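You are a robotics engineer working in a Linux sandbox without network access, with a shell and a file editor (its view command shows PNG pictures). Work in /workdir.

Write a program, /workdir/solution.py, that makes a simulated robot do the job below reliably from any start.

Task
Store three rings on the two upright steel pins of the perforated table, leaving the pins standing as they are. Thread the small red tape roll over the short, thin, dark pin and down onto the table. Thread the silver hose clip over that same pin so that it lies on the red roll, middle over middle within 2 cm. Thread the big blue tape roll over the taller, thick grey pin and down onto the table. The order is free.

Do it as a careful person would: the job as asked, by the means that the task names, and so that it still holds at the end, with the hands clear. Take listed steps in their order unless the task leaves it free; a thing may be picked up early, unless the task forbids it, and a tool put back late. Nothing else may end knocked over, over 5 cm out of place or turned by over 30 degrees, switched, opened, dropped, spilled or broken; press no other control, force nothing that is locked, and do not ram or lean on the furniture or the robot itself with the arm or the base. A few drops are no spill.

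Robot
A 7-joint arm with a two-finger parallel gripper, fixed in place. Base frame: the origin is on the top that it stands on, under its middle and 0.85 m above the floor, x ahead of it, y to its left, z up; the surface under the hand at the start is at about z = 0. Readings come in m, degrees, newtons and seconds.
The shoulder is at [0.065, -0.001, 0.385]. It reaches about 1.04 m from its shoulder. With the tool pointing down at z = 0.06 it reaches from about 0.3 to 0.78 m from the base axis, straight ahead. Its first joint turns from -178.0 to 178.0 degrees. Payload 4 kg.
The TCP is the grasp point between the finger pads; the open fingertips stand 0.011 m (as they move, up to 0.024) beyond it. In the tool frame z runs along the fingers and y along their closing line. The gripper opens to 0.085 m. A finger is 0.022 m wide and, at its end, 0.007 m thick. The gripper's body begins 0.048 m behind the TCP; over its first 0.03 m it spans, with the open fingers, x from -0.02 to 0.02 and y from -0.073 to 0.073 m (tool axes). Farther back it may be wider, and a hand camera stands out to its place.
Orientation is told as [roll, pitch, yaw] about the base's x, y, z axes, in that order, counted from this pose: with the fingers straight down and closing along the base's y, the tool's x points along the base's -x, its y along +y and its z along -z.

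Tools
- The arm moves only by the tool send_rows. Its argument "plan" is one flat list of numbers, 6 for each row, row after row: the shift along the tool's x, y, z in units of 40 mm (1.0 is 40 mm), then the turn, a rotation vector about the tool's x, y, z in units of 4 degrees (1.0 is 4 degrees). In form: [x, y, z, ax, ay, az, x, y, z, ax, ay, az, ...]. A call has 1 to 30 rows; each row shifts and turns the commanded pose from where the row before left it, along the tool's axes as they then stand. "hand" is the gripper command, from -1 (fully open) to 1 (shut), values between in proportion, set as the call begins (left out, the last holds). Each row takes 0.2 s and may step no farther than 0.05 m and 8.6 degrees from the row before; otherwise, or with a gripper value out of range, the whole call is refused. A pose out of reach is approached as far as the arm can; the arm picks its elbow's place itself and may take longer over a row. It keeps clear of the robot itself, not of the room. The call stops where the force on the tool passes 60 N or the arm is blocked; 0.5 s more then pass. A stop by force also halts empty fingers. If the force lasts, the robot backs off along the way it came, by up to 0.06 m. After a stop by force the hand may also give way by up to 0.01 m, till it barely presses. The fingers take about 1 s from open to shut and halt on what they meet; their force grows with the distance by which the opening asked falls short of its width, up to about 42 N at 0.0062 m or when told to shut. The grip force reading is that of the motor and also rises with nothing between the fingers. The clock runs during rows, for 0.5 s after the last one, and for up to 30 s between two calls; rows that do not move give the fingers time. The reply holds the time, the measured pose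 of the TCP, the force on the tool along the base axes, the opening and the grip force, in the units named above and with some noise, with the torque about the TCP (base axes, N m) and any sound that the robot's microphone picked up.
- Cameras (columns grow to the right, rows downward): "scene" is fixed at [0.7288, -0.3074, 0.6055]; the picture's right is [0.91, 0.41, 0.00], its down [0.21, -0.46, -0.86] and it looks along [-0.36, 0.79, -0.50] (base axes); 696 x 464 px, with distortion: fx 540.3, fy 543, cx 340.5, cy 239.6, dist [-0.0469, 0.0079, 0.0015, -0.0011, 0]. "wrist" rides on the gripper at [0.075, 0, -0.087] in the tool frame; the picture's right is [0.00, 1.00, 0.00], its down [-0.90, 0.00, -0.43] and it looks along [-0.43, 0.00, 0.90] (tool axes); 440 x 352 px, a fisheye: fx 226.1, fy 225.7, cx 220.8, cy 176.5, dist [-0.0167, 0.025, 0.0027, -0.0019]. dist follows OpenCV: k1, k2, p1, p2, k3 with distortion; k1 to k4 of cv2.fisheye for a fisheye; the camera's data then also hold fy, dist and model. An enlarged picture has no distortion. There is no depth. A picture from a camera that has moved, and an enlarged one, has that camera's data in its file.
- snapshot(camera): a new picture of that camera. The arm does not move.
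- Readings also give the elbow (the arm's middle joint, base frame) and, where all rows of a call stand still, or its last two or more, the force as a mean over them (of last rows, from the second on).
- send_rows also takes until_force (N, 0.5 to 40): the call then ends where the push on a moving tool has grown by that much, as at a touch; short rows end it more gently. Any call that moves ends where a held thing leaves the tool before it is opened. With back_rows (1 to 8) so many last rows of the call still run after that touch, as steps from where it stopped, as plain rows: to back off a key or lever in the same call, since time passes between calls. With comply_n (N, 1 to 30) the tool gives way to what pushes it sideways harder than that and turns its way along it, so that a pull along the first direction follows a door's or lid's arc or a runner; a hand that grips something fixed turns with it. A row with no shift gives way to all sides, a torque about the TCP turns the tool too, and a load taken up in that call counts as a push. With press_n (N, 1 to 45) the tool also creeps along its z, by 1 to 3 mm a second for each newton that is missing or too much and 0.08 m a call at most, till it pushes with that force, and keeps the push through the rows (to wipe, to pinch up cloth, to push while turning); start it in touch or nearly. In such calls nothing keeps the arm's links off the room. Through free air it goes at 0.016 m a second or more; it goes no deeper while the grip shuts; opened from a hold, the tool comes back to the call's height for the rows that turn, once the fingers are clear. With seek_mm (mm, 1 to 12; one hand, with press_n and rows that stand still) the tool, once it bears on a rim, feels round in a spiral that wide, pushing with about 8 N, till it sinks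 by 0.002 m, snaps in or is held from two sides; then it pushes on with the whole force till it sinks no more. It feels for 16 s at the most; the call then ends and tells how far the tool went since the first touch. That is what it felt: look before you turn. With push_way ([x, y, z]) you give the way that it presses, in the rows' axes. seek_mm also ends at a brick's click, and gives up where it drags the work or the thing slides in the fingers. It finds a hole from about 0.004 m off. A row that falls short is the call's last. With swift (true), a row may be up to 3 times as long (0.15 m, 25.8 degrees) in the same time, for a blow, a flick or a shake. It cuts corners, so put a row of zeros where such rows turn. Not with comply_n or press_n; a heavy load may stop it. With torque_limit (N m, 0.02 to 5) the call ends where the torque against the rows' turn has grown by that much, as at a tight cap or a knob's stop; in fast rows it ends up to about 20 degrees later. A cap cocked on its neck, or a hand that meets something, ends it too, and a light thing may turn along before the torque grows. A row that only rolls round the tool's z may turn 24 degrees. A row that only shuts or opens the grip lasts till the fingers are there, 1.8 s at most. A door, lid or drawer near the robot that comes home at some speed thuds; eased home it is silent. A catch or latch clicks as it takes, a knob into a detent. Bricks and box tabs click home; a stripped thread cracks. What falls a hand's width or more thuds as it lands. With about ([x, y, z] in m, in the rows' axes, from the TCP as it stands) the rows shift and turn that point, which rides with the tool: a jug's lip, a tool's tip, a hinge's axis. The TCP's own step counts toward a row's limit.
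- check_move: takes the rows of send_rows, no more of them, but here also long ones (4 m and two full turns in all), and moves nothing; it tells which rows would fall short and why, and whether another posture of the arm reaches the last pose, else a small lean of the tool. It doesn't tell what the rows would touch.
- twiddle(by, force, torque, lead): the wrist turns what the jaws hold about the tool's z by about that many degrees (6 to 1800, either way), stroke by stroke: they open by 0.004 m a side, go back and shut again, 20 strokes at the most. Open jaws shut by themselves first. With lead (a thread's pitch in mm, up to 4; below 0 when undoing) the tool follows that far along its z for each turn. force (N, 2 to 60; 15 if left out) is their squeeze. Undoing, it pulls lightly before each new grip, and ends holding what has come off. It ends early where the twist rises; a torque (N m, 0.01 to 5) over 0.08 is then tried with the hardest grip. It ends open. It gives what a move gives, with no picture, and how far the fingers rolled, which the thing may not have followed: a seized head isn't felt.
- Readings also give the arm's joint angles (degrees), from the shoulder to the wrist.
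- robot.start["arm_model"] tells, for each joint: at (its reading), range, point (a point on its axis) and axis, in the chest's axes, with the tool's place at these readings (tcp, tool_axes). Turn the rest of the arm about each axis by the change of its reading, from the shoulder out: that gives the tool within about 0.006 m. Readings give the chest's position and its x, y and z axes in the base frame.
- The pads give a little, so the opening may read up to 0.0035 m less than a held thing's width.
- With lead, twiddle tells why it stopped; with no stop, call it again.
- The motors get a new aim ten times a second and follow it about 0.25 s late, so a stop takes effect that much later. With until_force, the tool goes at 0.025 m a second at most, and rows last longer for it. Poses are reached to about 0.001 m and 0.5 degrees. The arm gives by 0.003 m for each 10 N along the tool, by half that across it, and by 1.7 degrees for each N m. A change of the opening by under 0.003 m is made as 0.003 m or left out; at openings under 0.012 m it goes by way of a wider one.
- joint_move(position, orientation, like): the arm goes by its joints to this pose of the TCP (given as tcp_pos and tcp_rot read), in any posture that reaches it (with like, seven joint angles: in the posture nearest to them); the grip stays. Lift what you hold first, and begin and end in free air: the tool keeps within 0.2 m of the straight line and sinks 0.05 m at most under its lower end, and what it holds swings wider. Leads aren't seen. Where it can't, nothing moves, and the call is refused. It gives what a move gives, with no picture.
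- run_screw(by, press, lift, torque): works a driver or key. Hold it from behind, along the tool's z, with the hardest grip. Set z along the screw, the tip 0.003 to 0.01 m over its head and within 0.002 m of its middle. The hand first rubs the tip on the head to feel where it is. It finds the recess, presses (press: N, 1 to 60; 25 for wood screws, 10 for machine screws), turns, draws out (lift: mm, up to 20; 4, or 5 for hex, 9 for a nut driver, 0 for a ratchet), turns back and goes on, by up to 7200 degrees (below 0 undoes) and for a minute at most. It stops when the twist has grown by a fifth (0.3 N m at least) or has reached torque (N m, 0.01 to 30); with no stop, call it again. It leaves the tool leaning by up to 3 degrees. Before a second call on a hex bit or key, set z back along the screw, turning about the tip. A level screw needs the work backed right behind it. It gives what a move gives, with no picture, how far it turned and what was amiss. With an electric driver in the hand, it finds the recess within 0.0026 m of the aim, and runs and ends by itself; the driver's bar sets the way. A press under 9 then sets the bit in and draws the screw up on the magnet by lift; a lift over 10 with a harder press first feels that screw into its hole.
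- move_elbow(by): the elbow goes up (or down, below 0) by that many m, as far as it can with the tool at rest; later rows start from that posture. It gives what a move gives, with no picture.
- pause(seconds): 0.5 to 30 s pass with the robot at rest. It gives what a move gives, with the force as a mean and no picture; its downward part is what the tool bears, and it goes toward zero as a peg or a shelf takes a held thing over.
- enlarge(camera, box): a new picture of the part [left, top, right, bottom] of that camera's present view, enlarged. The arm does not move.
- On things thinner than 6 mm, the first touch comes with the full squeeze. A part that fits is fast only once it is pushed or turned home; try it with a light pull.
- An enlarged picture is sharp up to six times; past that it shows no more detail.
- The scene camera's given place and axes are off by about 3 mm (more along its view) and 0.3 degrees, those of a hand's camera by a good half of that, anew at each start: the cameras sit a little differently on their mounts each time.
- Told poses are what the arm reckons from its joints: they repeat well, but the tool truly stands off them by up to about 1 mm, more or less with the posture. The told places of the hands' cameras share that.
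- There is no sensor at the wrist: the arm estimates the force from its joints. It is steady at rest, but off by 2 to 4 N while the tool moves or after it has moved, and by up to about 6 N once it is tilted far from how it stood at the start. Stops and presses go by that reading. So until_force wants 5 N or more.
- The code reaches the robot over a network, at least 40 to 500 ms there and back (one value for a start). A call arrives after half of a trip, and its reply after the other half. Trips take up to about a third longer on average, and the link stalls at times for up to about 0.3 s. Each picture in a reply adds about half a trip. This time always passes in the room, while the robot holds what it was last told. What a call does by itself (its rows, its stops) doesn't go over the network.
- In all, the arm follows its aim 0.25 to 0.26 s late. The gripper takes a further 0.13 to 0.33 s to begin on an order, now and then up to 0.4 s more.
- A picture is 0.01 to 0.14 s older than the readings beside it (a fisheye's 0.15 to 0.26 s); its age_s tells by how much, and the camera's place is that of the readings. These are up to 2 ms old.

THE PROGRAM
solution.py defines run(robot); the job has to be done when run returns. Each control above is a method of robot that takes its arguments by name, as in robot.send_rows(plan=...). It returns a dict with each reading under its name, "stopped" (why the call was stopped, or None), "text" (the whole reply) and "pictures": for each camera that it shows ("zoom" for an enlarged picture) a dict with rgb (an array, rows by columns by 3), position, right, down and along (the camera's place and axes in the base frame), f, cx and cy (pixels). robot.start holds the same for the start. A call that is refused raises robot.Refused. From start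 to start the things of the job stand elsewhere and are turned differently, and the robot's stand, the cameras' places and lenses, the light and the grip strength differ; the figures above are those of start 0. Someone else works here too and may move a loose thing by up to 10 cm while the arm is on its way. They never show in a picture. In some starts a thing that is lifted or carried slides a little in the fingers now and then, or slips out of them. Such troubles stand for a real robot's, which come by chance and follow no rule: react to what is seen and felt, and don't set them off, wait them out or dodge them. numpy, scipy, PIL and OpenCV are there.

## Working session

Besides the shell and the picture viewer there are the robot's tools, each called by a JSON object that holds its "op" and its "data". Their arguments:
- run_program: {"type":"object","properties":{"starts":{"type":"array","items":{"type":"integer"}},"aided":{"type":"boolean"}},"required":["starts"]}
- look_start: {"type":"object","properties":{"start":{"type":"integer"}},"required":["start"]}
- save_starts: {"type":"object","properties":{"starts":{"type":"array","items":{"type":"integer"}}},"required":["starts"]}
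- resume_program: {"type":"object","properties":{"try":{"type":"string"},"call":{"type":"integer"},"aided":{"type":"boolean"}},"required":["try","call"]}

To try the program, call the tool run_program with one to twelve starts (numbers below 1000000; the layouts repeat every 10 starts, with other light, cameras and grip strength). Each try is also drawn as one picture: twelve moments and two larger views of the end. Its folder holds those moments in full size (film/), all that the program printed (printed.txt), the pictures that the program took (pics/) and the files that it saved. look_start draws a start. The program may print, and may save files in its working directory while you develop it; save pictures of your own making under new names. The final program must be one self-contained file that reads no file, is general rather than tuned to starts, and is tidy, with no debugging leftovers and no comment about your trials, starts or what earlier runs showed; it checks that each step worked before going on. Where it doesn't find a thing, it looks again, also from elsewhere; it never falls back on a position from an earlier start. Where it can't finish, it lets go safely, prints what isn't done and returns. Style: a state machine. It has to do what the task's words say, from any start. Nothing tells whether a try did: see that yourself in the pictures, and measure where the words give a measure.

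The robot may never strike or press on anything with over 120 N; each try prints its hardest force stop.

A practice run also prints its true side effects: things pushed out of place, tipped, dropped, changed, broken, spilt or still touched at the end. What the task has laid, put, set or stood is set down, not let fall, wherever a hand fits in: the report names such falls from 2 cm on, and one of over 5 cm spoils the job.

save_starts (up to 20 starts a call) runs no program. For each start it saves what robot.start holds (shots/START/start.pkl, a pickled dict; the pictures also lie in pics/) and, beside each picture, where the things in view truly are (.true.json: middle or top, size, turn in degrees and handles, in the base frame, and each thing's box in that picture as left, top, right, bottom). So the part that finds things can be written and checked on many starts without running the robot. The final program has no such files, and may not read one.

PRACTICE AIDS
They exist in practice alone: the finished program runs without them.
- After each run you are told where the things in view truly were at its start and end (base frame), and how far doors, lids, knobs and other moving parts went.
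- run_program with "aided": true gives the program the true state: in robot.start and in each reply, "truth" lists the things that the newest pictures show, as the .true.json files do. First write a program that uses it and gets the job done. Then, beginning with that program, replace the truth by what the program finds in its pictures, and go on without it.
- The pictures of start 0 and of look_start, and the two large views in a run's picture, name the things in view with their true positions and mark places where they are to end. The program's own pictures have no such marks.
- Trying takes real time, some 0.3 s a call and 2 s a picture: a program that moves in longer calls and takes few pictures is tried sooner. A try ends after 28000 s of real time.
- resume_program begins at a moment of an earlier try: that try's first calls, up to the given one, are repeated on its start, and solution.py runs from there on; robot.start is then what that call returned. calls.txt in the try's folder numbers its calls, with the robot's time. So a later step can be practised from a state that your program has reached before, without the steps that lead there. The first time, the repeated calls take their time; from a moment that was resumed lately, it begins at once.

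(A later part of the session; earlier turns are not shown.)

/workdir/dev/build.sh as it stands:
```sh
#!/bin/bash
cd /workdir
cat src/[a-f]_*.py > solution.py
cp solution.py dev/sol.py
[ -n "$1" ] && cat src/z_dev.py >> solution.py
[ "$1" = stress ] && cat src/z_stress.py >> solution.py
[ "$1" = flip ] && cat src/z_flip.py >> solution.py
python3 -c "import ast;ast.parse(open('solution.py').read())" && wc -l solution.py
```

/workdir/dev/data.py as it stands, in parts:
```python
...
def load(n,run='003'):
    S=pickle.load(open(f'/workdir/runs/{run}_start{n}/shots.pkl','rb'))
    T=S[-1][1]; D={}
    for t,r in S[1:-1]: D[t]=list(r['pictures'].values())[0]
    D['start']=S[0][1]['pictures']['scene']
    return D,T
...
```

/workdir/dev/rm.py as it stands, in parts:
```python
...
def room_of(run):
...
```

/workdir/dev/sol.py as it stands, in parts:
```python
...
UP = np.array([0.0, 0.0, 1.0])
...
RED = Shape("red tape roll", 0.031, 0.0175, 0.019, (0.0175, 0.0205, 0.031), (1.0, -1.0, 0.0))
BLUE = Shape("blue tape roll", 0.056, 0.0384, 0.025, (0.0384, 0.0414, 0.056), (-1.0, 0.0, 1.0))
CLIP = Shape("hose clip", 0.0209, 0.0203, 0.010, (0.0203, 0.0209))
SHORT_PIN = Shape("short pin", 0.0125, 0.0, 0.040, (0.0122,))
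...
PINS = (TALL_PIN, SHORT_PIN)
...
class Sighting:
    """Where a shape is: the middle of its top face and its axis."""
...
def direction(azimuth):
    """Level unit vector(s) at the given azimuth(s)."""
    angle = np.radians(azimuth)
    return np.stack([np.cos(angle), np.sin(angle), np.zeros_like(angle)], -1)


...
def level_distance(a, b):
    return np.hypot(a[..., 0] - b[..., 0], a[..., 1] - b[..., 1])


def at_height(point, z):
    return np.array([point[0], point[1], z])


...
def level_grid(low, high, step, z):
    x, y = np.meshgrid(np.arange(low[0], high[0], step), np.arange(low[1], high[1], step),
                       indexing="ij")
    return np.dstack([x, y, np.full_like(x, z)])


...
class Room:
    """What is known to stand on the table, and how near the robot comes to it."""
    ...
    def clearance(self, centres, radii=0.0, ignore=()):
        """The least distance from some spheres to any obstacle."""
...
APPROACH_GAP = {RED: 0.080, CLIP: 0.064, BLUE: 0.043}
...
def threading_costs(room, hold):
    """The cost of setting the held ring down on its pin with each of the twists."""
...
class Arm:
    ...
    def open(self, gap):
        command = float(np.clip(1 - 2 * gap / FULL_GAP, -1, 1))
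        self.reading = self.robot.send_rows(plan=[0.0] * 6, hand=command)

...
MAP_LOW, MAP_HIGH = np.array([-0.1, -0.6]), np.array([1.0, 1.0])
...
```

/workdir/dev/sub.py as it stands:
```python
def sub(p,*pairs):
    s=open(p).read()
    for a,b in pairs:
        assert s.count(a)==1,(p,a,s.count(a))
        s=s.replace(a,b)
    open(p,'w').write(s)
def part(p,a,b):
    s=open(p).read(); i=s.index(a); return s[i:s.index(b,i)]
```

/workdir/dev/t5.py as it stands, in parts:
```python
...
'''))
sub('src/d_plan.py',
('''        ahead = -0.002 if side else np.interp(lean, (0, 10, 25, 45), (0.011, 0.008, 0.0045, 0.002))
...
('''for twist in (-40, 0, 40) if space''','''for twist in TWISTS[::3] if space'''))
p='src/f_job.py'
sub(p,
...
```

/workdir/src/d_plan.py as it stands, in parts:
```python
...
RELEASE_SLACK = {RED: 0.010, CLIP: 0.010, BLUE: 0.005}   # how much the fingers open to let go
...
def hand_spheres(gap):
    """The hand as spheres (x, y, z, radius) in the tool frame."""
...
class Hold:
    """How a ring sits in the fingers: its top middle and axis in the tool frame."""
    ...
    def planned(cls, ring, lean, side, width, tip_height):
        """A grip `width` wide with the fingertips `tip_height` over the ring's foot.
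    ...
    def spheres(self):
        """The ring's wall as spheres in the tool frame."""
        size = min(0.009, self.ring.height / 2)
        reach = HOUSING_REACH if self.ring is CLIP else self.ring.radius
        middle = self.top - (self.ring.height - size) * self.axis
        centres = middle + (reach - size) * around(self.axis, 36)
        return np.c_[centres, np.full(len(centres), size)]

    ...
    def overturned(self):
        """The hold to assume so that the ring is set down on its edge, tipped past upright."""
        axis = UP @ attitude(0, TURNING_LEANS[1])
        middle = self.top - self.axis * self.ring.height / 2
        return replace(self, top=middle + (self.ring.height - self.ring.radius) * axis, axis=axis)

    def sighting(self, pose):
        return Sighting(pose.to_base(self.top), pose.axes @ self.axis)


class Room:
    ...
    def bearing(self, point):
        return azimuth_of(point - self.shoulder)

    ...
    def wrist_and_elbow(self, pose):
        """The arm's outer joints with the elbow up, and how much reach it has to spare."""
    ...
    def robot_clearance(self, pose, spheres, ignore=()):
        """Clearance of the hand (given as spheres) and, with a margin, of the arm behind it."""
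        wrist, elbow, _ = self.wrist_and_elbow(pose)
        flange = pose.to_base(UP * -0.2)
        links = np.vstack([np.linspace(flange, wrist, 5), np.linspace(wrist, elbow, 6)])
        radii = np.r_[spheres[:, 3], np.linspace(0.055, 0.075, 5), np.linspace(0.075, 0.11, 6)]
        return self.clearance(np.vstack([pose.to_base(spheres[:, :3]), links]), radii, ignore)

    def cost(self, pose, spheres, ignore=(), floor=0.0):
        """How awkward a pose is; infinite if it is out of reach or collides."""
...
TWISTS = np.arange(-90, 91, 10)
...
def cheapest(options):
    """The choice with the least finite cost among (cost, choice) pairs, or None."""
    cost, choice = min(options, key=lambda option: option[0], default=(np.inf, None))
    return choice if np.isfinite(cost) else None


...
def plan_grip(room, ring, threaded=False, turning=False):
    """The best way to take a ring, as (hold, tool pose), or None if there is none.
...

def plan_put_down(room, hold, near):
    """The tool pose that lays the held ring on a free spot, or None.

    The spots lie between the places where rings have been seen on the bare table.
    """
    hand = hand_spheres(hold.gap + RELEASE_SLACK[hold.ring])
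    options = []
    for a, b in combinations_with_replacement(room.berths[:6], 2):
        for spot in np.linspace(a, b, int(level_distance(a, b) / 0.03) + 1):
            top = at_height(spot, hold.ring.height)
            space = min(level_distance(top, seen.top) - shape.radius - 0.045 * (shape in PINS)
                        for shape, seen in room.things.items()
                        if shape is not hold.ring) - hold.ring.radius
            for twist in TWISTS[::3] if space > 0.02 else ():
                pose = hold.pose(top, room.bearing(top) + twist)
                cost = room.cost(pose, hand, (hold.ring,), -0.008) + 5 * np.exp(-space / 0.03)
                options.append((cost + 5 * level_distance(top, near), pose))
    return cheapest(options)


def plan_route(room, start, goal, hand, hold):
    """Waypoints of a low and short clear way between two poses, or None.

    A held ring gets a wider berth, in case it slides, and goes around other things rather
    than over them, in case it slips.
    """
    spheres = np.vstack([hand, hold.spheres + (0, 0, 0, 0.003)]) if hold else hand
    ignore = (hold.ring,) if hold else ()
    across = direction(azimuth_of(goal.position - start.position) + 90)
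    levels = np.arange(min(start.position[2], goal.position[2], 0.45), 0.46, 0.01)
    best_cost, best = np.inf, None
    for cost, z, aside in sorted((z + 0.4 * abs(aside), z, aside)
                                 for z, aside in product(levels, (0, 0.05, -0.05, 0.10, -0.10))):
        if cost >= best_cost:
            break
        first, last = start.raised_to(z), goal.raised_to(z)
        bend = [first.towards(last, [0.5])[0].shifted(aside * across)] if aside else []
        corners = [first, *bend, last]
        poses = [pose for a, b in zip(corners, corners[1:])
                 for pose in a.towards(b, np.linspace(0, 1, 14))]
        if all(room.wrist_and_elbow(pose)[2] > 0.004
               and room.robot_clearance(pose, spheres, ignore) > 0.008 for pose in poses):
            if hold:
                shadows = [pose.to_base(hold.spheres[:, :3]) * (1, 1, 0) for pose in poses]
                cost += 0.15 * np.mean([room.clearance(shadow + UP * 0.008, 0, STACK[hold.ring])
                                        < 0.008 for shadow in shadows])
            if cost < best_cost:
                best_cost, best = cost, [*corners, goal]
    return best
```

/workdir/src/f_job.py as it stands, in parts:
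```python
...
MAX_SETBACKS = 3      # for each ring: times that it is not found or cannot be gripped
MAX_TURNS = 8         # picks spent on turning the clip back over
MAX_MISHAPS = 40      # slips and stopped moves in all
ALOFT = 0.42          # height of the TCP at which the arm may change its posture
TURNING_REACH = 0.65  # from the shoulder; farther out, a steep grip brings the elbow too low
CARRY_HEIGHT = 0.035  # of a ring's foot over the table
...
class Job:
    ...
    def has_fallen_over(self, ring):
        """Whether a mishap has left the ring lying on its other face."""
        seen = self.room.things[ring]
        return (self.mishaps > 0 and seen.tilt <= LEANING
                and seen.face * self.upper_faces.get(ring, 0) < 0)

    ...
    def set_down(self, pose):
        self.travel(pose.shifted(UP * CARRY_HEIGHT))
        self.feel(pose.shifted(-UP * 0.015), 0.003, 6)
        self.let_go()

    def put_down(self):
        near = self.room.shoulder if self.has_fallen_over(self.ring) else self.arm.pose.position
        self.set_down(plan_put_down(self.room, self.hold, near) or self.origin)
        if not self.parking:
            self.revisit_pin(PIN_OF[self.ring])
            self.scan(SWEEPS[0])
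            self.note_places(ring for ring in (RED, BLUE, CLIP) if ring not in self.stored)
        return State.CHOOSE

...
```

```bash
cd /workdir; cat src/c_map.py; for s in 3001 3002; do grep "plan_put_down\|plan_grip" runs/031_start$s/log.txt | sed 's/(Hold([^<]*//' | head -12; done; grep -B12 -A3 "not in the f" runs/031_start3002/log.txt | grep -v "candid\|enlarge" | cut -c1-200 | head -60
```

```text
def mount_error(looks):
    """Solve for the wrist camera's offset on its mount from sightings of the pins.

    `looks` lists (pin, view, sighting). Returns the offset along the tool's axes, the
    pins' places and the largest disagreement that remains.
    """
    rows = [np.eye(3, 3 + 2 * len(PINS)) * 0.2]
    values = [np.zeros(3)]
    for pin, view, sighting in looks:
        ray = sighting.top - view.position
        onto_level = np.eye(2, 3) - np.outer(ray[:2] / ray[2], UP)
        place = np.eye(2, 2 * len(PINS), 2 * PINS.index(pin))
        rows.append(np.hstack([-onto_level @ view.tool_axes, place]))
        values.append(sighting.top[:2])
    rows, values = np.vstack(rows), np.concatenate(values)
    solution = np.linalg.lstsq(rows, values, rcond=None)[0]
    places = {pin: at_height(xy, pin.height) for pin, xy in zip(PINS, solution[3:].reshape(-1, 2))}
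    return solution[:3], places, np.abs(rows @ solution - values)[3:].max()


def height_map(views, low, high, cell):
    """Heights of what stands on the table, by plane-sweep stereo; zero where nothing shows.

    Each fisheye view is redrawn as if it looked straight down and is matched against its
    nearest neighbours level by level. A height counts where two views find it.
    """
    span, pitch, levels = 1.3, 0.008, np.arange(0, 0.32, 0.004)
    rays = level_grid((-span, -span), (span, span), pitch, -1.0)
    brightest = np.max([view.rgb.max(2) for view in views], 0)
    past_fingers = cv2.erode(np.float32(brightest > 0.45 * np.median(brightest)), np.ones((9, 9)))

    def texture(view):
        grey = np.float32(view.rgb).mean(2)
        grey = cv2.GaussianBlur(np.sqrt(grey / np.median(grey)), (0, 0), 0.7)
        pixels = view.project(view.position + rays)
        grey = cv2.remap(grey, pixels, None, cv2.INTER_LINEAR)
        seen = cv2.remap(past_fingers, pixels, None, cv2.INTER_LINEAR)
        detail = grey - cv2.GaussianBlur(grey, (0, 0), 2)
        contrast = np.sqrt(cv2.GaussianBlur(detail ** 2, (0, 0), 2.5) + 0.02 ** 2)
        return detail * cv2.erode(seen, np.ones((5, 5))) / contrast

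    def match(view, other, z):
        depth = other.position[2] - z
        scale = (view.position[2] - z) / depth
        shift = ((view.position - other.position) / depth + span * (1 - scale)) / pitch
        warp = np.array([[scale, 0, shift[1]], [0, scale, shift[0]]])
        warped = cv2.warpAffine(textures[other], warp, rays.shape[:2],
                                flags=cv2.INTER_LINEAR | cv2.WARP_INVERSE_MAP)
        return cv2.blur(textures[view] * warped, (9, 9))

    textures = {view: texture(view) for view in views}
    maps = np.zeros((len(views), *level_grid(low, high, cell, 0).shape[:2]))
    for view, heights in zip(views, maps):
        nearest = sorted(views, key=lambda other: np.linalg.norm(other.position - view.position))
        scores = []
        for z in levels:
            a, b, c, d = (match(view, other, z) for other in nearest[1:5])
            scores.append(np.max([a + b, c + d, np.maximum(a, b) + np.maximum(c, d)], 0) / 2)
        best, z = np.max(scores, 0), levels[np.argmax(scores, 0)]
        sure = best > np.maximum(0.45, np.max(scores[:3], 0) + 0.2)
        points = view.position + rays[sure] * (view.position[2] - z[sure, None])
        cells = np.rint((points[:, :2] - low) / cell).astype(int)
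        inside = ((cells >= 0) & (cells < heights.shape)).all(1)
        np.maximum.at(heights, tuple(cells[inside].T), points[inside, 2])
    return ndimage.rank_filter(np.sort(maps, 0)[-2], -4, size=3)
  plan_grip  -> <(593.4,355.6,22.4) h24 l5>) 0.2s
  plan_grip  -> <(478.5,559.8,25.4) h93 l10>) 0.1s
  plan_put_down  -> <(599.5,483.6,28.0) h42 l10> 0.0s
  plan_grip  -> <(600.6,483.6,25.4) h32 l10>) 0.1s
  plan_put_down  -> <(598.3,483.7,27.6) h42 l11> 0.0s
  plan_grip  -> <(600.4,483.3,25.4) h42 l10>) 0.1s
  plan_put_down  -> <(599.5,484.2,27.3) h42 l10> 0.0s
  plan_grip  -> <(600.3,483.7,25.4) h42 l10>) 0.0s
  plan_put_down  -> <(599.5,484.3,27.6) h42 l10> 0.0s
  plan_grip  -> <(600.5,484.3,25.4) h42 l10>) 0.1s
  plan_put_down  -> <(599.8,484.2,28.7) h42 l10> 0.0s
  plan_grip  -> <(600.4,483.5,25.4) h42 l10>) 0.0s
  plan_grip  -> <(588.0,427.8,22.4) h39 l5>) 0.3s
  plan_grip  -> <(441.7,596.0,25.4) h77 l10>) 0.1s
  plan_put_down  -> <(604.4,403.0,26.6) h36 l10> 0.0s
  plan_grip  -> <(604.4,402.4,24.7) h56 l5>) 0.1s
  plan_put_down  -> <(604.2,402.5,24.5) h36 l4> 0.0s
  plan_grip  -> <(604.3,401.6,25.4) h26 l10>) 0.1s
  plan_grip  -> <(600.4,402.8,25.4) h27 l10>) 0.1s
  plan_put_down  -> <(603.5,402.1,25.7) h6 l10> 0.0s
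  plan_grip  -> <(604.0,401.4,25.4) h6 l10>) 0.1s
  plan_put_down  -> <(603.1,401.7,25.3) h6 l9> 0.0s
  plan_grip  -> <(603.9,401.0,25.4) h6 l10>) 0.1s
  plan_put_down  -> <(603.8,401.6,25.9) h36 l9> 0.0s
  fit hose clip -> [(605.3,402.5,10.0) tilt0 s0.89] TRUE (605.6,401.5,12.0) tilt0 yaw114.0 0.3s
  face 1 s0.89 tilt0 TRUE (605.6,401.5,12.0) tilt0 yaw114.0
    #131 t235.8 send n4  (604.5,402.3,54.8) [0.1, 10.2, -153.5] F[3.8, 0.8, 2.5] gap64.0/0.1 q[38, 65, 2, 65, 0, 40, -11] e0.56  
    #132 t237.7 send n6 {'until_force': 8} (604.6,401.8,25.1) [0.1, 10.2, -153.5] F[1.1, -0.3, 2.0] gap64.0/0.1 q[38, 68, 2, 64, 0, 38, -11] e0.54  
  fit hose clip -> [(605.2,401.8,10.0) tilt0 s0.89] TRUE (605.6,401.5,12.0) tilt0 yaw114.0 0.4s
  face 1 s0.89 tilt0 TRUE (605.6,401.5,12.0) tilt0 yaw114.0
== GRIP hose clip t237.7 
    #134 t240.9 send n1 {'hand': 1.0} (604.6,402.1,25.9) [0.1, 10.2, -153.5] F[0.9, -0.3, 2.1] gap42.0/32.3 q[38, 68, 2, 64, 0, 38, -11] e0.54  
    #135 t242.5 send n8 {'until_force': 12} (604.5,402.0,49.1) [0.0, 10.3, -153.5] F[2.6, 1.3, 2.0] gap26.8/0.8 q[38, 66, 2, 65, 0, 39, -11] e0.56 stopped in row 6: the held thing left the tool;  
!! Stuck the ring is not in the fingers
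== RECOVER hose clip t242.5 Hold((-1.6,0.0,15.4) ax[0.17, 0.0, -0.98] gap42.0)
    #136 t244.4 send n1 {'hand': -0.22} (604.5,402.0,49.0) [0.0, 10.3, -153.5] F[2.7, 1.3, 2.0] gap52.1/0.1 q[38, 66, 2, 65, 0, 40, -11] e0.56  
    #137 t246.1 send n5 {'until_force': 12} (605.5,401.7,70.1) [0.0, 10.3, -153.5] F[2.4, 0.6, 0.7] gap52.1/0.2 q[38, 64, 2, 65, 0, 41, -11] e0.57  
--
  fit hose clip -> [(604.1,402.2,10.0) tilt0 s0.91] TRUE (604.8,402.2,12.0) tilt0 yaw119.0 0.2s
  face 1 s0.91 tilt0 TRUE (604.8,402.2,12.0) tilt0 yaw119.0
    #212 t368.3 send n4  (603.7,401.7,54.3) [0.0, 5.0, -143.8] F[1.0, 1.0, 0.3] gap64.4/0.1 q[35, 68, -3, 56, 4, 50, -2] e0.54  
    #213 t370.2 send n6 {'until_force': 8} (603.8,401.5,24.4) [0.0, 5.0, -143.3] F[0.1, 0.4, 0.4] gap64.4/0.0 q[35, 71, -3, 56, 4, 48, -2] e0.52  
  fit hose clip -> [(604.7,401.9,10.0) tilt0 s0.91] TRUE (604.8,402.2,12.0) tilt0 yaw119.0 0.2s
  face 1 s0.91 tilt0 TRUE (604.8,402.2,12.0) tilt0 yaw119.0
== GRIP hose clip t370.2 
    #215 t372.9 send n1 {'hand': 1.0} (603.9,401.6,24.9) [0.0, 5.1, -143.3] F[-0.1, 0.3, 0.5] gap41.6/32.2 q[35, 71, -3, 56, 4, 48, -2] e0.52  
    #216 t374.9 send n8 {'until_force': 12} (603.4,401.5,56.2) [0.0, 5.1, -143.2] F[0.0, 0.5, 0.5] gap28.9/1.0 q[35, 68, -3, 57, 4, 50, -2] e0.54 stopped in row 7: the held thing left the tool;  
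!! Stuck the ring is not in the fingers
== RECOVER hose clip t374.9 Hold((-0.8,0.0,14.7) ax[0.09, 0.0, -1.0] gap42.0)
    #217 t376.8 send n1 {'hand': -0.22} (603.4,401.5,56.1) [0.0, 5.1, -143.2] F[0.2, 0.3, 0.8] gap52.4/0.1 q[35, 68, -3, 57, 4, 50, -2] e0.54  
    #218 t378.1 send n3 {'until_force': 12} (603.4,401.7,70.5) [0.0, 5.1, -143.2] F[0.6, 1.1, 1.3] gap52.4/0.0 q[35, 67, -3, 57, 4, 51, -2] e0.55  
--
  fit hose clip -> [(591.9,396.4,10.0) tilt0 s0.93] TRUE (592.5,395.8,12.0) tilt0 yaw109.0 0.2s
  face 1 s0.93 tilt0 TRUE (592.5,395.8,12.0) tilt0 yaw109.0
    #225 t387.2 send n4  (592.0,395.7,54.3) [-0.3, 5.1, -153.7] F[2.4, 2.2, 2.1] gap64.4/0.0 q[37, 66, -1, 61, 2, 48, -12] e0.55  
    #226 t389.1 send n6 {'until_force': 8} (591.3,396.6,24.6) [0.1, 4.8, -153.1] F[2.0, 0.6, 2.3] gap64.4/0.1 q[37, 70, 0, 60, 2, 46, -11] e0.53  
  fit hose clip -> [(592.0,396.2,10.0) tilt0 s0.91] TRUE (592.5,395.8,12.0) tilt0 yaw109.0 0.2s
  face 1 s0.91 tilt0 TRUE (592.5,395.8,12.0) tilt0 yaw109.0
== GRIP hose clip t389.1 
    #228 t391.8 send n1 {'hand': 1.0} (591.9,395.8,24.9) [0.3, 5.1, -153.2] F[1.3, 0.8, 1.7] gap41.6/31.3 q[37, 69, 0, 60, 2, 46, -12] e0.53  
    #229 t393.7 send n8 {'until_force': 12} (591.7,396.4,52.7) [0.3, 5.2, -153.2] F[1.0, 0.3, 1.2] gap26.8/1.1 q[37, 67, 0, 61, 2, 48, -12] e0.55 stopped in row 7: the held thing left the tool;  
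!! Stuck the ring is not in the fingers
== RECOVER hose clip t393.7 Hold((-0.8,0.0,14.7) ax[0.09, 0.0, -1.0] gap42.0)
    #230 t395.4 send n1 {'hand': -0.22} (591.5,396.1,52.4) [0.3, 5.1, -153.2] F[1.0, 0.2, 0.8] gap51.7/0.0 q[37, 67, 0, 61, 2, 48, -12] e0.55  
    #231 t397.5 send n7 {'until_force': 12} (592.1,396.6,85.6) [0.3, 5.1, -153.2] F[1.3, -1.2, 1.5] gap51.7/0.1 q[37, 64, 0, 61, 2, 51, -12] e0.57  
--
  fit hose clip -> [(583.0,388.3,10.0) tilt0 s0.89] TRUE (583.6,388.5,12.0) tilt2 yaw114.0 0.2s
  face 1 s0.89 tilt0 TRUE (583.6,388.5,12.0) tilt2 yaw114.0
    #238 t407.0 send n4  (583.2,387.9,54.4) [-0.1, 4.8, -153.4] F[2.1, 0.3, 0.8] gap64.4/0.0 q[36, 65, -1, 64, 2, 46, -11] e0.56  
    #239 t408.9 send n6 {'until_force': 8} (582.5,388.1,25.4) [-0.1, 4.8, -153.4] F[1.9, 0.9, 1.9] gap64.4/0.0 q[37, 68, -1, 64, 2, 44, -11] e0.54  
  fit hose clip -> [(582.9,388.6,10.0) tilt0 s0.88] TRUE (583.6,388.5,12.0) tilt2 yaw114.0 0.2s
  face 1 s0.88 tilt0 TRUE (583.6,388.5,12.0) tilt2 yaw114.0
== GRIP hose clip t408.9 
    #241 t411.4 send n1 {'hand': 1.0} (582.6,388.0,25.8) [-0.1, 4.8, -153.4] F[2.0, 0.9, 1.9] gap42.0/32.2 q[37, 68, -1, 64, 2, 44, -11] e0.54  
    #242 t413.5 send n8 {'until_force': 12} (582.1,388.1,58.3) [-0.2, 4.9, -153.4] F[0.9, 1.4, 0.8] gap29.6/1.3 q[36, 65, -1, 64, 2, 46, -11] e0.56 stopped in row 8: the held thing left the tool;  
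!! Stuck the ring is not in the fingers
== RECOVER hose clip t413.5 Hold((-0.8,0.0,14.7) ax[0.09, 0.0, -1.0] gap42.0)
    #243 t415.4 send n1 {'hand': -0.22} (582.1,388.1,58.0) [-0.2, 4.8, -153.4] F[0.9, 1.3, 0.8] gap52.4/0.0 q[36, 65, -1, 64, 2, 46, -11] e0.56  
    #244 t417.3 send n6 {'until_force': 12} (582.2,388.4,85.9) [-0.2, 4.9, -153.4] F[1.8, -1.4, 1.8] gap52.8/0.1 q[36, 62, -1, 64, 2, 49, -11] e0.58  
--
  fit hose clip -> [(605.6,403.2,10.0) tilt0 s0.91] TRUE (606.3,402.7,12.0) tilt0 yaw95.0 0.2s
  face 1 s0.91 tilt0 TRUE (606.3,402.7,12.0) tilt0 yaw95.0
    #291 t493.1 send n4  (605.2,403.2,54.6) [0.2, 5.0, -173.5] F[1.2, 0.1, 1.6] gap64.4/0.1 q[40, 69, 5, 54, -3, 52, -30] e0.54  
    #292 t494.9 send n6 {'until_force': 8} (605.1,404.1,24.2) [-0.1, 5.1, -173.8] F[2.2, 0.3, 2.9] gap64.4/0.0 q[40, 72, 5, 54, -3, 50, -30] e0.52  
```

View /workdir/start0/pics/000_scene.png

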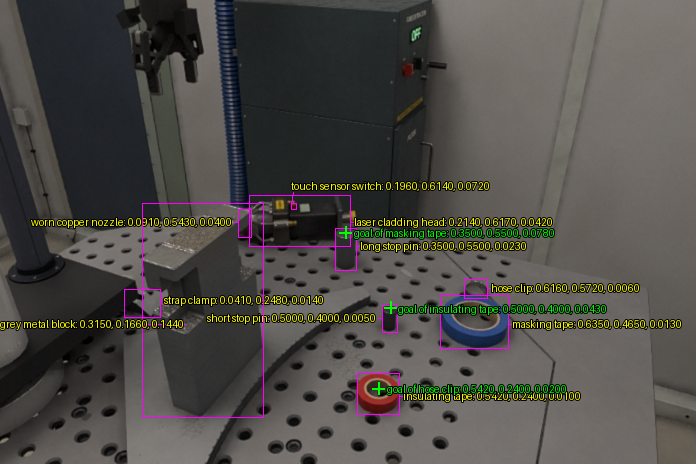

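```bash
cd /workdir; python3 - <<'E'
import sys; sys.path.insert(0,'dev')
from sub import sub, part
sub('src/d_plan.py',
('''def plan_put_down(room, hold, near):
    """The tool pose that lays the held ring on a free spot, or None.
''','''def plan_put_down(room, hold, near, reach):
    """The tool pose that lays the held ring on a free spot within a reach, or None.
'''),
('''            for twist in TWISTS[::3] if space > 0.02 else ():
                pose = hold.pose(top, room.bearing(top) + twist)
''','''            if space < 0.02 or level_distance(top, room.shoulder) > reach:
                continue
            for twist in TWISTS[::3]:
                pose = hold.pose(top, room.bearing(top) + twist)
'''))
sub('src/f_job.py',
('''MAX_TURNS = 8 ''','''MAX_TURNS = 6 '''),
('''TURNING_REACH = 0.65 ''','''TURNING_REACH = 0.68 '''),
('''        near = self.room.shoulder if self.has_fallen_over(self.ring) else self.arm.pose.position
        self.set_down(plan_put_down(self.room, self.hold, near) or self.origin)
''','''        reach = TURNING_REACH - 0.005 if self.has_fallen_over(self.ring) else np.inf
        spot = plan_put_down(self.room, self.hold, self.arm.pose.position, reach)
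        self.set_down(spot or self.origin)
'''))
E
dev/build.sh flip; awk 'length>100' src/[a-f]*.py
cat > dev/p5.py <<'E'
import sys,time; sys.path.insert(0,'dev')
from rm import *
for run in sys.argv[1:]:
    room=room_of(run); room.berths=[room.things[r].top for r in (RED,BLUE,CLIP)]
    room.things[RED]=Sighting(np.array([.5,.4,.019]),UP)
    hold=Hold.planned(CLIP,10,0,.042,.0015)
    for near in (np.array([.5,.4,0]),room.things[CLIP].top):
        p=plan_put_down(room,hold,near,TURNING_REACH-.005)
        if p is None: print(run,'no spot'); continue
        top=hold.sighting(p).top; out=[]
        keep=room.things[CLIP]
        for h in range(0,360,60):
            room.things[CLIP]=Sighting(top,UP,1,direction(float(h)))
            pl=plan_grip(room,CLIP,turning=True)
            if not pl: out.append('none'); continue
            q=plan_put_down(room,pl[0].overturned(),pl[1].position,TURNING_REACH-.005)
            out.append(f"tw{room.twist(pl[1]):.0f} far{direction(float(h))@direction(pl[1].heading):+.1f} e{room.wrist_and_elbow(pl[1])[1][2]:.2f}>"+(f"{room.twist(q):.0f} e{room.wrist_and_elbow(q)[1][2]:.2f}" if q else 'NONE'))
        room.things[CLIP]=keep
        print(run,top.round(3)[:2],f"r{level_distance(top,room.shoulder):.3f} pin{level_distance(top,room.things[SHORT_PIN].top):.3f}",' | '.join(out))
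E
python3 dev/p5.py 017_start6{0,1,2,3,4,5,6,7,8,9}
```

```text
1676 solution.py
017_start60 [0.542 0.239] r0.539 pin0.166 tw71 far-0.1 e0.47>-88 e0.49 | tw-71 far-0.2 e0.47>-88 e0.49 | tw-71 far-1.0 e0.47>-88 e0.49 | tw71 far+0.1 e0.47>-88 e0.49 | tw71 far-0.8 e0.47>-88 e0.49 | tw71 far-0.9 e0.47>-88 e0.49
017_start60 [0.542 0.239] r0.539 pin0.166 tw71 far-0.1 e0.47>-88 e0.49 | tw-71 far-0.2 e0.47>-88 e0.49 | tw-71 far-1.0 e0.47>-88 e0.49 | tw71 far+0.1 e0.47>-88 e0.49 | tw71 far-0.8 e0.47>-88 e0.49 | tw71 far-0.9 e0.47>-88 e0.49
017_start61 [0.594 0.358] r0.643 pin0.103 tw71 far-0.2 e0.43>-88 e0.40 | tw81 far+0.6 e0.38>-88 e0.40 | tw71 far+1.0 e0.43>-88 e0.40 | tw71 far+0.2 e0.43>-88 e0.40 | tw71 far-0.7 e0.43>-88 e0.40 | tw71 far-1.0 e0.43>-88 e0.40
017_start61 [0.594 0.358] r0.643 pin0.103 tw71 far-0.2 e0.43>-88 e0.40 | tw81 far+0.6 e0.38>-88 e0.40 | tw71 far+1.0 e0.43>-88 e0.40 | tw71 far+0.2 e0.43>-88 e0.40 | tw71 far-0.7 e0.43>-88 e0.40 | tw71 far-1.0 e0.43>-88 e0.40
017_start62 [0.622 0.372] r0.674 pin0.125 tw-81 far+0.7 e0.34>NONE | tw-81 far-0.3 e0.34>NONE | tw-81 far-1.0 e0.35>NONE | tw-81 far-0.7 e0.35>NONE | tw-81 far+0.3 e0.35>NONE | tw-81 far+1.0 e0.35>NONE
017_start62 [0.622 0.372] r0.674 pin0.125 tw-81 far+0.7 e0.34>NONE | tw-81 far-0.3 e0.34>NONE | tw-81 far-1.0 e0.35>NONE | tw-81 far-0.7 e0.35>NONE | tw-81 far+0.3 e0.35>NONE | tw-81 far+1.0 e0.35>NONE
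017_start63 [0.604 0.278] r0.612 pin0.160 tw71 far-0.1 e0.44>-88 e0.45 | tw91 far+0.5 e0.36>-88 e0.45 | tw71 far+0.9 e0.45>-88 e0.45 | tw71 far+0.1 e0.45>-88 e0.45 | tw71 far-0.8 e0.45>-88 e0.45 | tw71 far-0.9 e0.45>-88 e0.45
017_start63 [0.604 0.278] r0.612 pin0.160 tw71 far-0.1 e0.44>-88 e0.45 | tw91 far+0.5 e0.36>-88 e0.45 | tw71 far+0.9 e0.45>-88 e0.45 | tw71 far+0.1 e0.45>-88 e0.45 | tw71 far-0.8 e0.45>-88 e0.45 | tw71 far-0.9 e0.45>-88 e0.45
017_start64 [0.604 0.276] r0.610 pin0.162 tw71 far-0.1 e0.44>-88 e0.46 | tw91 far+0.5 e0.36>-88 e0.46 | tw-91 far-1.0 e0.37>-88 e0.46 | tw71 far+0.1 e0.45>-88 e0.46 | tw71 far-0.8 e0.45>-88 e0.46 | tw71 far-0.9 e0.45>-88 e0.46
017_start64 [0.604 0.276] r0.610 pin0.162 tw71 far-0.1 e0.44>-88 e0.46 | tw91 far+0.5 e0.36>-88 e0.46 | tw-91 far-1.0 e0.37>-88 e0.46 | tw71 far+0.1 e0.45>-88 e0.46 | tw71 far-0.8 e0.45>-88 e0.46 | tw71 far-0.9 e0.45>-88 e0.46
017_start65 [0.537 0.237] r0.533 pin0.167 tw71 far-0.1 e0.47>-58 e0.44 | tw-71 far-0.2 e0.47>-58 e0.43 | tw-71 far-1.0 e0.48>-58 e0.43 | tw71 far+0.1 e0.48>-58 e0.43 | tw71 far-0.8 e0.48>-58 e0.43 | tw71 far-0.9 e0.48>-58 e0.43
017_start65 [0.537 0.237] r0.533 pin0.167 tw71 far-0.1 e0.47>-58 e0.44 | tw-71 far-0.2 e0.47>-58 e0.43 | tw-71 far-1.0 e0.48>-58 e0.43 | tw71 far+0.1 e0.48>-58 e0.43 | tw71 far-0.8 e0.48>-58 e0.43 | tw71 far-0.9 e0.48>-58 e0.43
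017_start66 [0.565 0.229] r0.555 pin0.183 tw71 far-0.1 e0.47>-88 e0.49 | tw-71 far-0.3 e0.47>-88 e0.48 | tw-71 far-1.0 e0.47>-88 e0.48 | tw71 far+0.1 e0.47>-88 e0.49 | tw71 far-0.8 e0.47>-88 e0.49 | tw81 far-1.0 e0.45>-88 e0.49
017_start66 [0.565 0.229] r0.555 pin0.183 tw71 far-0.1 e0.47>-88 e0.49 | tw-71 far-0.3 e0.47>-88 e0.48 | tw-71 far-1.0 e0.47>-88 e0.48 | tw71 far+0.1 e0.47>-88 e0.49 | tw71 far-0.8 e0.47>-88 e0.49 | tw81 far-1.0 e0.45>-88 e0.49
017_start67 [0.632 0.239] r0.620 pin0.208 tw71 far-0.0 e0.44>-88 e0.44 | tw-71 far-0.3 e0.44>-88 e0.46 | tw-71 far-1.0 e0.44>-88 e0.46 | tw71 far+0.0 e0.44>-88 e0.44 | tw71 far-0.8 e0.44>-88 e0.44 | tw81 far-1.0 e0.41>-88 e0.44
017_start67 [0.632 0.239] r0.620 pin0.208 tw71 far-0.0 e0.44>-88 e0.44 | tw-71 far-0.3 e0.44>-88 e0.46 | tw-71 far-1.0 e0.44>-88 e0.46 | tw71 far+0.0 e0.44>-88 e0.44 | tw71 far-0.8 e0.44>-88 e0.44 | tw81 far-1.0 e0.41>-88 e0.44
017_start68 [0.604 0.27 ] r0.607 pin0.167 tw71 far-0.1 e0.45>-88 e0.46 | tw-91 far-0.6 e0.37>-88 e0.46 | tw-91 far-1.0 e0.37>-88 e0.46 | tw71 far+0.1 e0.45>-88 e0.46 | tw71 far-0.8 e0.45>-88 e0.46 | tw71 far-0.9 e0.45>-88 e0.46
017_start68 [0.604 0.27 ] r0.607 pin0.167 tw71 far-0.1 e0.45>-88 e0.46 | tw-91 far-0.6 e0.37>-88 e0.46 | tw-91 far-1.0 e0.37>-88 e0.46 | tw71 far+0.1 e0.45>-88 e0.46 | tw71 far-0.8 e0.45>-88 e0.46 | tw71 far-0.9 e0.45>-88 e0.46
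017_start69 [0.571 0.247] r0.567 pin0.169 tw71 far-0.1 e0.46>-88 e0.48 | tw-71 far-0.2 e0.46>-88 e0.47 | tw-71 far-1.0 e0.46>-88 e0.48 | tw71 far+0.1 e0.47>-88 e0.48 | tw71 far-0.8 e0.47>-88 e0.48 | tw71 far-0.9 e0.46>-88 e0.48
017_start69 [0.484 0.514] r0.666 pin0.115 none | none | none | none | none | none
```

```bash
cd /workdir; python3 - <<'E'
import sys; sys.path.insert(0,'dev')
from sub import sub, part
sub('src/d_plan.py',
(part('src/d_plan.py','def plan_put_down','def plan_route'),
'''def plan_put_down(room, hold, near, reach=np.inf):
    """The tool pose that lays the held ring on a free spot within a reach, or None.

    The spots lie between the places where rings have been seen on the bare table or, at need,
    a little nearer to the robot, which stands on the same table.
    """
    hand = hand_spheres(hold.gap + RELEASE_SLACK[hold.ring])
    options = []
    for (a, b), inwards in product(combinations_with_replacement(room.berths[:6], 2), (0, 0.08)):
        for spot in np.linspace(a, b, int(level_distance(a, b) / 0.03) + 1):
            top = at_height(spot * (1 - inwards), hold.ring.height)
            space = min(level_distance(top, seen.top) - shape.radius - 0.045 * (shape in PINS)
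                        for shape, seen in room.things.items()
                        if shape is not hold.ring) - hold.ring.radius
            if space < 0.02 or level_distance(top, room.shoulder) > reach:
                continue
            place_cost = 5 * np.exp(-space / 0.03) + 5 * level_distance(top, near) + 40 * inwards
            for twist in TWISTS[::3]:
                pose = hold.pose(top, room.bearing(top) + twist)
                options.append((place_cost + room.cost(pose, hand, (hold.ring,), -0.008), pose))
    return cheapest(options)


'''),
('''        links = np.vstack([np.linspace(flange, wrist, 5), np.linspace(wrist, elbow, 6)])
        radii = np.r_[spheres[:, 3], np.linspace(0.055, 0.075, 5), np.linspace(0.075, 0.11, 6)]
''','''        links = np.vstack([np.linspace(flange, wrist, 5), np.linspace(wrist, elbow, 6),
                           np.linspace(elbow, self.shoulder, 6)[1:4]])
        radii = np.r_[spheres[:, 3], np.linspace(0.055, 0.075, 5), np.linspace(0.075, 0.11, 6),
                      np.full(3, 0.09)]
'''))
sub('src/f_job.py',
('''TURNING_REACH = 0.68 ''','''TURNING_REACH = 0.66 '''),
('''        reach = TURNING_REACH - 0.005 if self.has_fallen_over(self.ring) else np.inf
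        spot = plan_put_down(self.room, self.hold, self.arm.pose.position, reach)
''','''        if self.has_fallen_over(self.ring):
            spot = plan_put_down(self.room, self.hold, self.room.shoulder, TURNING_REACH - 0.01)
        else:
            spot = plan_put_down(self.room, self.hold, self.arm.pose.position)
'''))
sub('dev/p5.py',("for near in (np.array([.5,.4,0]),room.things[CLIP].top):","for near in (room.shoulder,):"),
("near,TURNING_REACH-.005","near,TURNING_REACH-.01"),("pl[1].position,TURNING_REACH-.005","near,TURNING_REACH-.01"))
E
dev/build.sh flip; awk 'length>100' src/[a-f]*.py
R="017_start60 017_start61 017_start62 017_start63 017_start64 017_start65 017_start66 017_start67 017_start68 017_start69"; python3 dev/p5.py $R;  python3 dev/p4.py $R > /tmp/new2.txt; diff <(sed 's/ [0-9.]*\/[0-9.]*s//g' /tmp/new.txt) <(sed 's/ [0-9.]*\/[0-9.]*s//g' /tmp/new2.txt) && echo same plans
```

```text
1681 solution.py
017_start60 [0.542 0.239] r0.539 pin0.166 tw71 far-0.1 e0.47>-88 e0.49 | tw-71 far-0.2 e0.47>-88 e0.49 | tw-71 far-1.0 e0.47>-88 e0.49 | tw71 far+0.1 e0.47>-88 e0.49 | tw71 far-0.8 e0.47>-88 e0.49 | tw71 far-0.9 e0.47>-88 e0.49
017_start61 [0.594 0.358] r0.643 pin0.103 tw71 far-0.2 e0.43>-88 e0.40 | tw81 far+0.6 e0.38>-88 e0.40 | tw71 far+1.0 e0.43>-88 e0.40 | tw71 far+0.2 e0.43>-88 e0.40 | tw71 far-0.7 e0.43>-88 e0.40 | tw71 far-1.0 e0.43>-88 e0.40
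017_start62 no spot
017_start63 [0.581 0.153] r0.543 pin0.260 tw81 far-0.1 e0.45>-58 e0.41 | tw-71 far-0.4 e0.47>-58 e0.41 | tw-81 far-1.0 e0.45>-58 e0.41 | tw71 far-0.1 e0.47>-58 e0.41 | tw71 far-0.9 e0.47>-58 e0.41 | tw81 far-0.9 e0.45>-58 e0.41
017_start64 [0.557 0.159] r0.522 pin0.248 tw81 far-0.1 e0.46>-88 e0.50 | tw-71 far-0.4 e0.48>-88 e0.50 | tw-81 far-1.0 e0.46>-88 e0.50 | tw71 far-0.0 e0.48>-88 e0.50 | tw71 far-0.9 e0.48>-88 e0.50 | tw81 far-0.9 e0.46>-88 e0.50
017_start65 [0.515 0.178] r0.488 pin0.223 tw72 far-0.0 e0.48>-58 e0.44 | tw-72 far-0.3 e0.48>-58 e0.44 | tw-81 far-1.0 e0.47>-58 e0.44 | tw71 far+0.0 e0.49>-58 e0.44 | tw71 far-0.9 e0.48>-58 e0.44 | tw81 far-0.9 e0.47>-58 e0.44
017_start66 [0.564 0.199] r0.542 pin0.211 tw71 far-0.0 e0.47>-88 e0.49 | tw-71 far-0.3 e0.47>-88 e0.49 | tw-71 far-1.0 e0.47>-88 e0.49 | tw71 far+0.0 e0.47>-88 e0.49 | tw71 far-0.9 e0.47>-88 e0.49 | tw81 far-0.9 e0.45>-88 e0.49
017_start67 [0.627 0.113] r0.579 pin0.314 tw81 far-0.0 e0.43>-88 e0.46 | tw-71 far-0.5 e0.46>-88 e0.46 | tw-71 far-1.0 e0.46>-88 e0.46 | tw71 far-0.2 e0.46>-88 e0.46 | tw71 far-0.9 e0.46>-88 e0.46 | tw91 far-0.9 e0.40>-88 e0.46
017_start68 [0.575 0.151] r0.536 pin0.260 tw81 far-0.1 e0.45>-58 e0.42 | tw-71 far-0.4 e0.47>-58 e0.42 | tw-81 far-1.0 e0.46>-58 e0.42 | tw71 far-0.1 e0.48>-58 e0.42 | tw71 far-0.9 e0.47>-58 e0.42 | tw81 far-0.9 e0.46>-58 e0.42
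017_start69 [0.565 0.215] r0.549 pin0.196 tw71 far-0.1 e0.47>-88 e0.48 | tw-71 far-0.3 e0.47>-88 e0.48 | tw-71 far-1.0 e0.47>-88 e0.48 | tw71 far+0.1 e0.47>-88 e0.48 | tw71 far-0.8 e0.47>-88 e0.48 | tw81 far-1.0 e0.45>-88 e0.48
1c1
< 017_start60 | l0 tw0>0 q[ 0 33]>[ 0 47] n3 z55 | l25 tw40>50 q[25 48]>[49 30] n4 z55 | l45 tw43>45 q[72 39]>[84 39] n3 z85 
---
> 017_start60 | l0 tw0>0 q[ 0 33]>[ 0 47] n3 z55 | l25 tw40>50 q[25 48]>[49 30] n4 z55 | l45 tw-43>59 q[-72  39]>[73 47] n3 z85 
4c4
< 017_start63 | l0 tw-0>0 q[ 0 30]>[ 0 47] n3 z45 | l25 tw10>50 q[ 9 33]>[49 30] n3 z55 | l45 tw43>45 q[71 39]>[84 39] n3 z85 
---
> 017_start63 | l0 tw-0>0 q[ 0 30]>[ 0 47] n3 z45 | l25 tw10>50 q[ 9 33]>[49 30] n3 z55 | l45 tw-43>70 q[-71  39]>[60 55] n3 z85 
9,10c9,10
< 017_start68 | l0 tw0>30 q[ 0 29]>[ 0 47] n3 z45 | l5 tw20>20 q[ 3 40]>[ 3 39] n3 z55 | l45 tw43>45 q[67 40]>[84 39] n3 z85 
< 017_start69 | l0 tw0>0 q[ 0 35]>[ 0 47] n3 z55 | l20 tw-20>-50 q[-13  38]>[-36  30] n3 z45 | l45 tw43>45 q[75 38]>[84 39] n3 z85 
---
> 017_start68 | l0 tw0>30 q[ 0 29]>[ 0 47] n3 z45 | l5 tw20>20 q[ 3 40]>[ 3 39] n3 z55 | l45 tw-43>70 q[-67  40]>[60 55] n3 z85 
> 017_start69 | l0 tw0>0 q[ 0 35]>[ 0 47] n3 z55 | l20 tw-20>-50 q[-13  38]>[-36  30] n3 z45 | l45 tw-43>59 q[-75  38]>[73 47] n3 z85 
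```

```bash
cd /workdir; cat > dev/p6.py <<'E'
import sys,time,re; sys.path.insert(0,'dev')
from rm import *
import json
t=json.load(open([f for f in __import__('glob').glob('shots/0/**/*scene*.true.json',recursive=True)][0]))
for x in (t if isinstance(t,list) else t.get('things',t)):
    if 'block' in str(x) or 'plate' in str(x): print(x)
for run in sys.argv[1:]:
    room=room_of(run); H=np.load(f'/tmp/hm_{run}.npy')
    g=level_grid(MAP_LOW,MAP_HIGH,Room.CELL,0)
    m=H>0.24
    print(run,'max',H.max().round(3),'n>.28',(H>.28).sum(),'n>.24',m.sum(),g[m][:,:2].min(0).round(3),g[m][:,:2].max(0).round(3))
    hold=Hold.planned(BLUE,45,-1,0.021,0.007); top=room.things[BLUE].top
    p=hold.pose(top,room.bearing(top)+40); w,e,_=room.wrist_and_elbow(p)
    pts=np.linspace(e,room.shoulder,6)[:4]
    print('   ',e.round(3),[round(room.clearance(q[None],0.05)+.05,3) for q in pts])
E
python3 dev/p6.py 017_start60 017_start63 017_start68 017_start69 017_start64; python3 - <<'E'
import pickle,numpy as np
from scipy.spatial.transform import Rotation as R
s=pickle.load(open('/workdir/shots/9/start.pkl','rb')); m=s['arm_model']
def pts(q):
    P=np.array(m['point'])+s['chest position']; out=P.copy()
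    for i in range(6,-1,-1):
        r=R.from_rotvec((q[i]-m['at'][i])*np.array(m['axis'][i]),degrees=True)
        out[i+1:]=P[i]+r.apply(out[i+1:]-P[i])
    return out
for q in ([14,101,-80,66,55,30,51],[15,100,-79,64,50,30,57],[17,99,-72,56,23,34,80],[16,96,-67,64,58,8,29],[-11,96,-77,70,65,30,35],[16,81,-11,56,-65,36,115]):
    p=pts(q); print(q,p[1].round(3),p[3].round(3))
E
```

```text
{'name': 'grey metal block', 'centre': [0.315, 0.166, 0.144], 'size': [0.163, 0.052, 0.248], 'yaw': 90.0, 'tilt': 0, 'foot_top_z': [0.02, 0.268], 'box': [142, 203, 263, 417]}
017_start60 max 0.264 n>.28 0 n>.24 255 [0.285 0.085] [0.35  0.255]
    [0.412 0.181 0.526] [0.15, 0.15, 0.15, 0.15]
017_start63 max 0.272 n>.28 0 n>.24 292 [0.285 0.085] [0.35 0.26]
    [0.413 0.182 0.524] [0.15, 0.15, np.float32(0.146), 0.15]
017_start68 max 0.268 n>.28 0 n>.24 275 [0.285 0.085] [0.35  0.255]
    [0.415 0.185 0.515] [0.15, 0.15, 0.15, 0.15]
017_start69 max 0.268 n>.28 0 n>.24 275 [0.285 0.08 ] [0.35  0.255]
    [0.406 0.188 0.532] [0.15, 0.15, 0.15, 0.15]
017_start64 max 0.264 n>.28 0 n>.24 258 [0.28 0.09] [0.35 0.26]
    [0.424 0.156 0.528] [0.15, 0.15, 0.15, 0.15]
[14, 101, -80, 66, 55, 30, 51] [ 0.061 -0.005  0.385] [0.464 0.09  0.311]
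[15, 100, -79, 64, 50, 30, 57] [ 0.061 -0.005  0.385] [0.464 0.097 0.318]
[17, 99, -72, 56, 23, 34, 80] [ 0.062 -0.005  0.385] [0.461 0.113 0.325]
[16, 96, -67, 64, 58, 8, 29] [ 0.061 -0.005  0.385] [0.465 0.107 0.347]
[-11, 96, -77, 70, 65, 30, 35] [ 0.059 -0.005  0.385] [ 0.469 -0.09   0.347]
[16, 81, -11, 56, -65, 36, 115] [ 0.061 -0.005  0.385] [0.461 0.109 0.452]
```

```bash
cd /workdir; cat > dev/p6.py <<'E'
import sys,time,re; sys.path.insert(0,'dev')
from rm import *
for run in sys.argv[1:]:
    room=room_of(run)
    room.things[RED]=Sighting(np.array([.5,.4,.019]),UP); room.things[CLIP]=Sighting(np.array([.5,.4,.029]),UP)
    for side in (-1,1):
        hold=Hold.planned(BLUE,45,side,0.021,0.007); top=room.things[BLUE].top
        hand=np.vstack([hand_spheres(hold.gap), hand_spheres(APPROACH_GAP[BLUE])])
        print(run,side,'onward',threading_costs(room,hold).round(1))
        for tw in (-40,40):
            p=hold.pose(top,room.bearing(top)+tw); w,e,_=room.wrist_and_elbow(p)
            pts=np.linspace(e,room.shoulder,6)[:4]
            print('   ',tw,e.round(3),[round(float(room.clearance(q[None],0.09)),3) for q in pts],round(room.cost(p,hand,(BLUE,),.0005),2))
E
python3 dev/p6.py 017_start60 017_start68
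```

```text
017_start60 -1 onward [inf inf inf inf inf inf inf inf inf inf 8.8 9.6 inf inf 8.4 2.9 2.9 3.1
 3.2]
    -40 [0.29  0.338 0.482] [0.091, 0.078, 0.092, 0.1] 0.2
    40 [0.412 0.181 0.526] [0.079, 0.066, 0.068, 0.092] 0.25
017_start60 1 onward [inf inf inf 4.1 2.8 2.7 2.8 3.4 4.9 inf inf inf 3.3 2.7 2.8 2.9 3.  3.3
 inf]
    -40 [0.312 0.306 0.526] [0.076, 0.072, 0.089, 0.1] 1.08
    40 [0.439 0.154 0.482] [0.094, 0.069, 0.068, 0.088] 0.2
017_start68 -1 onward [inf inf inf inf inf inf inf inf inf inf 5.7 7.6 inf inf inf 3.1 2.9 3.1
 3.2]
    -40 [0.297 0.339 0.464] [0.088, 0.077, 0.091, 0.1] 0.2
    40 [0.415 0.185 0.515] [0.077, 0.06, 0.066, 0.089] 0.22
017_start68 1 onward [inf inf inf 6.3 2.8 2.7 2.8 3.4 4.8 inf inf inf 4.1 2.7 2.8 2.9 3.  3.3
 inf]
    -40 [0.318 0.306 0.515] [0.071, 0.071, 0.085, 0.1] 0.28
    40 [0.442 0.158 0.464] [0.09, 0.065, 0.065, 0.085] 0.2
```

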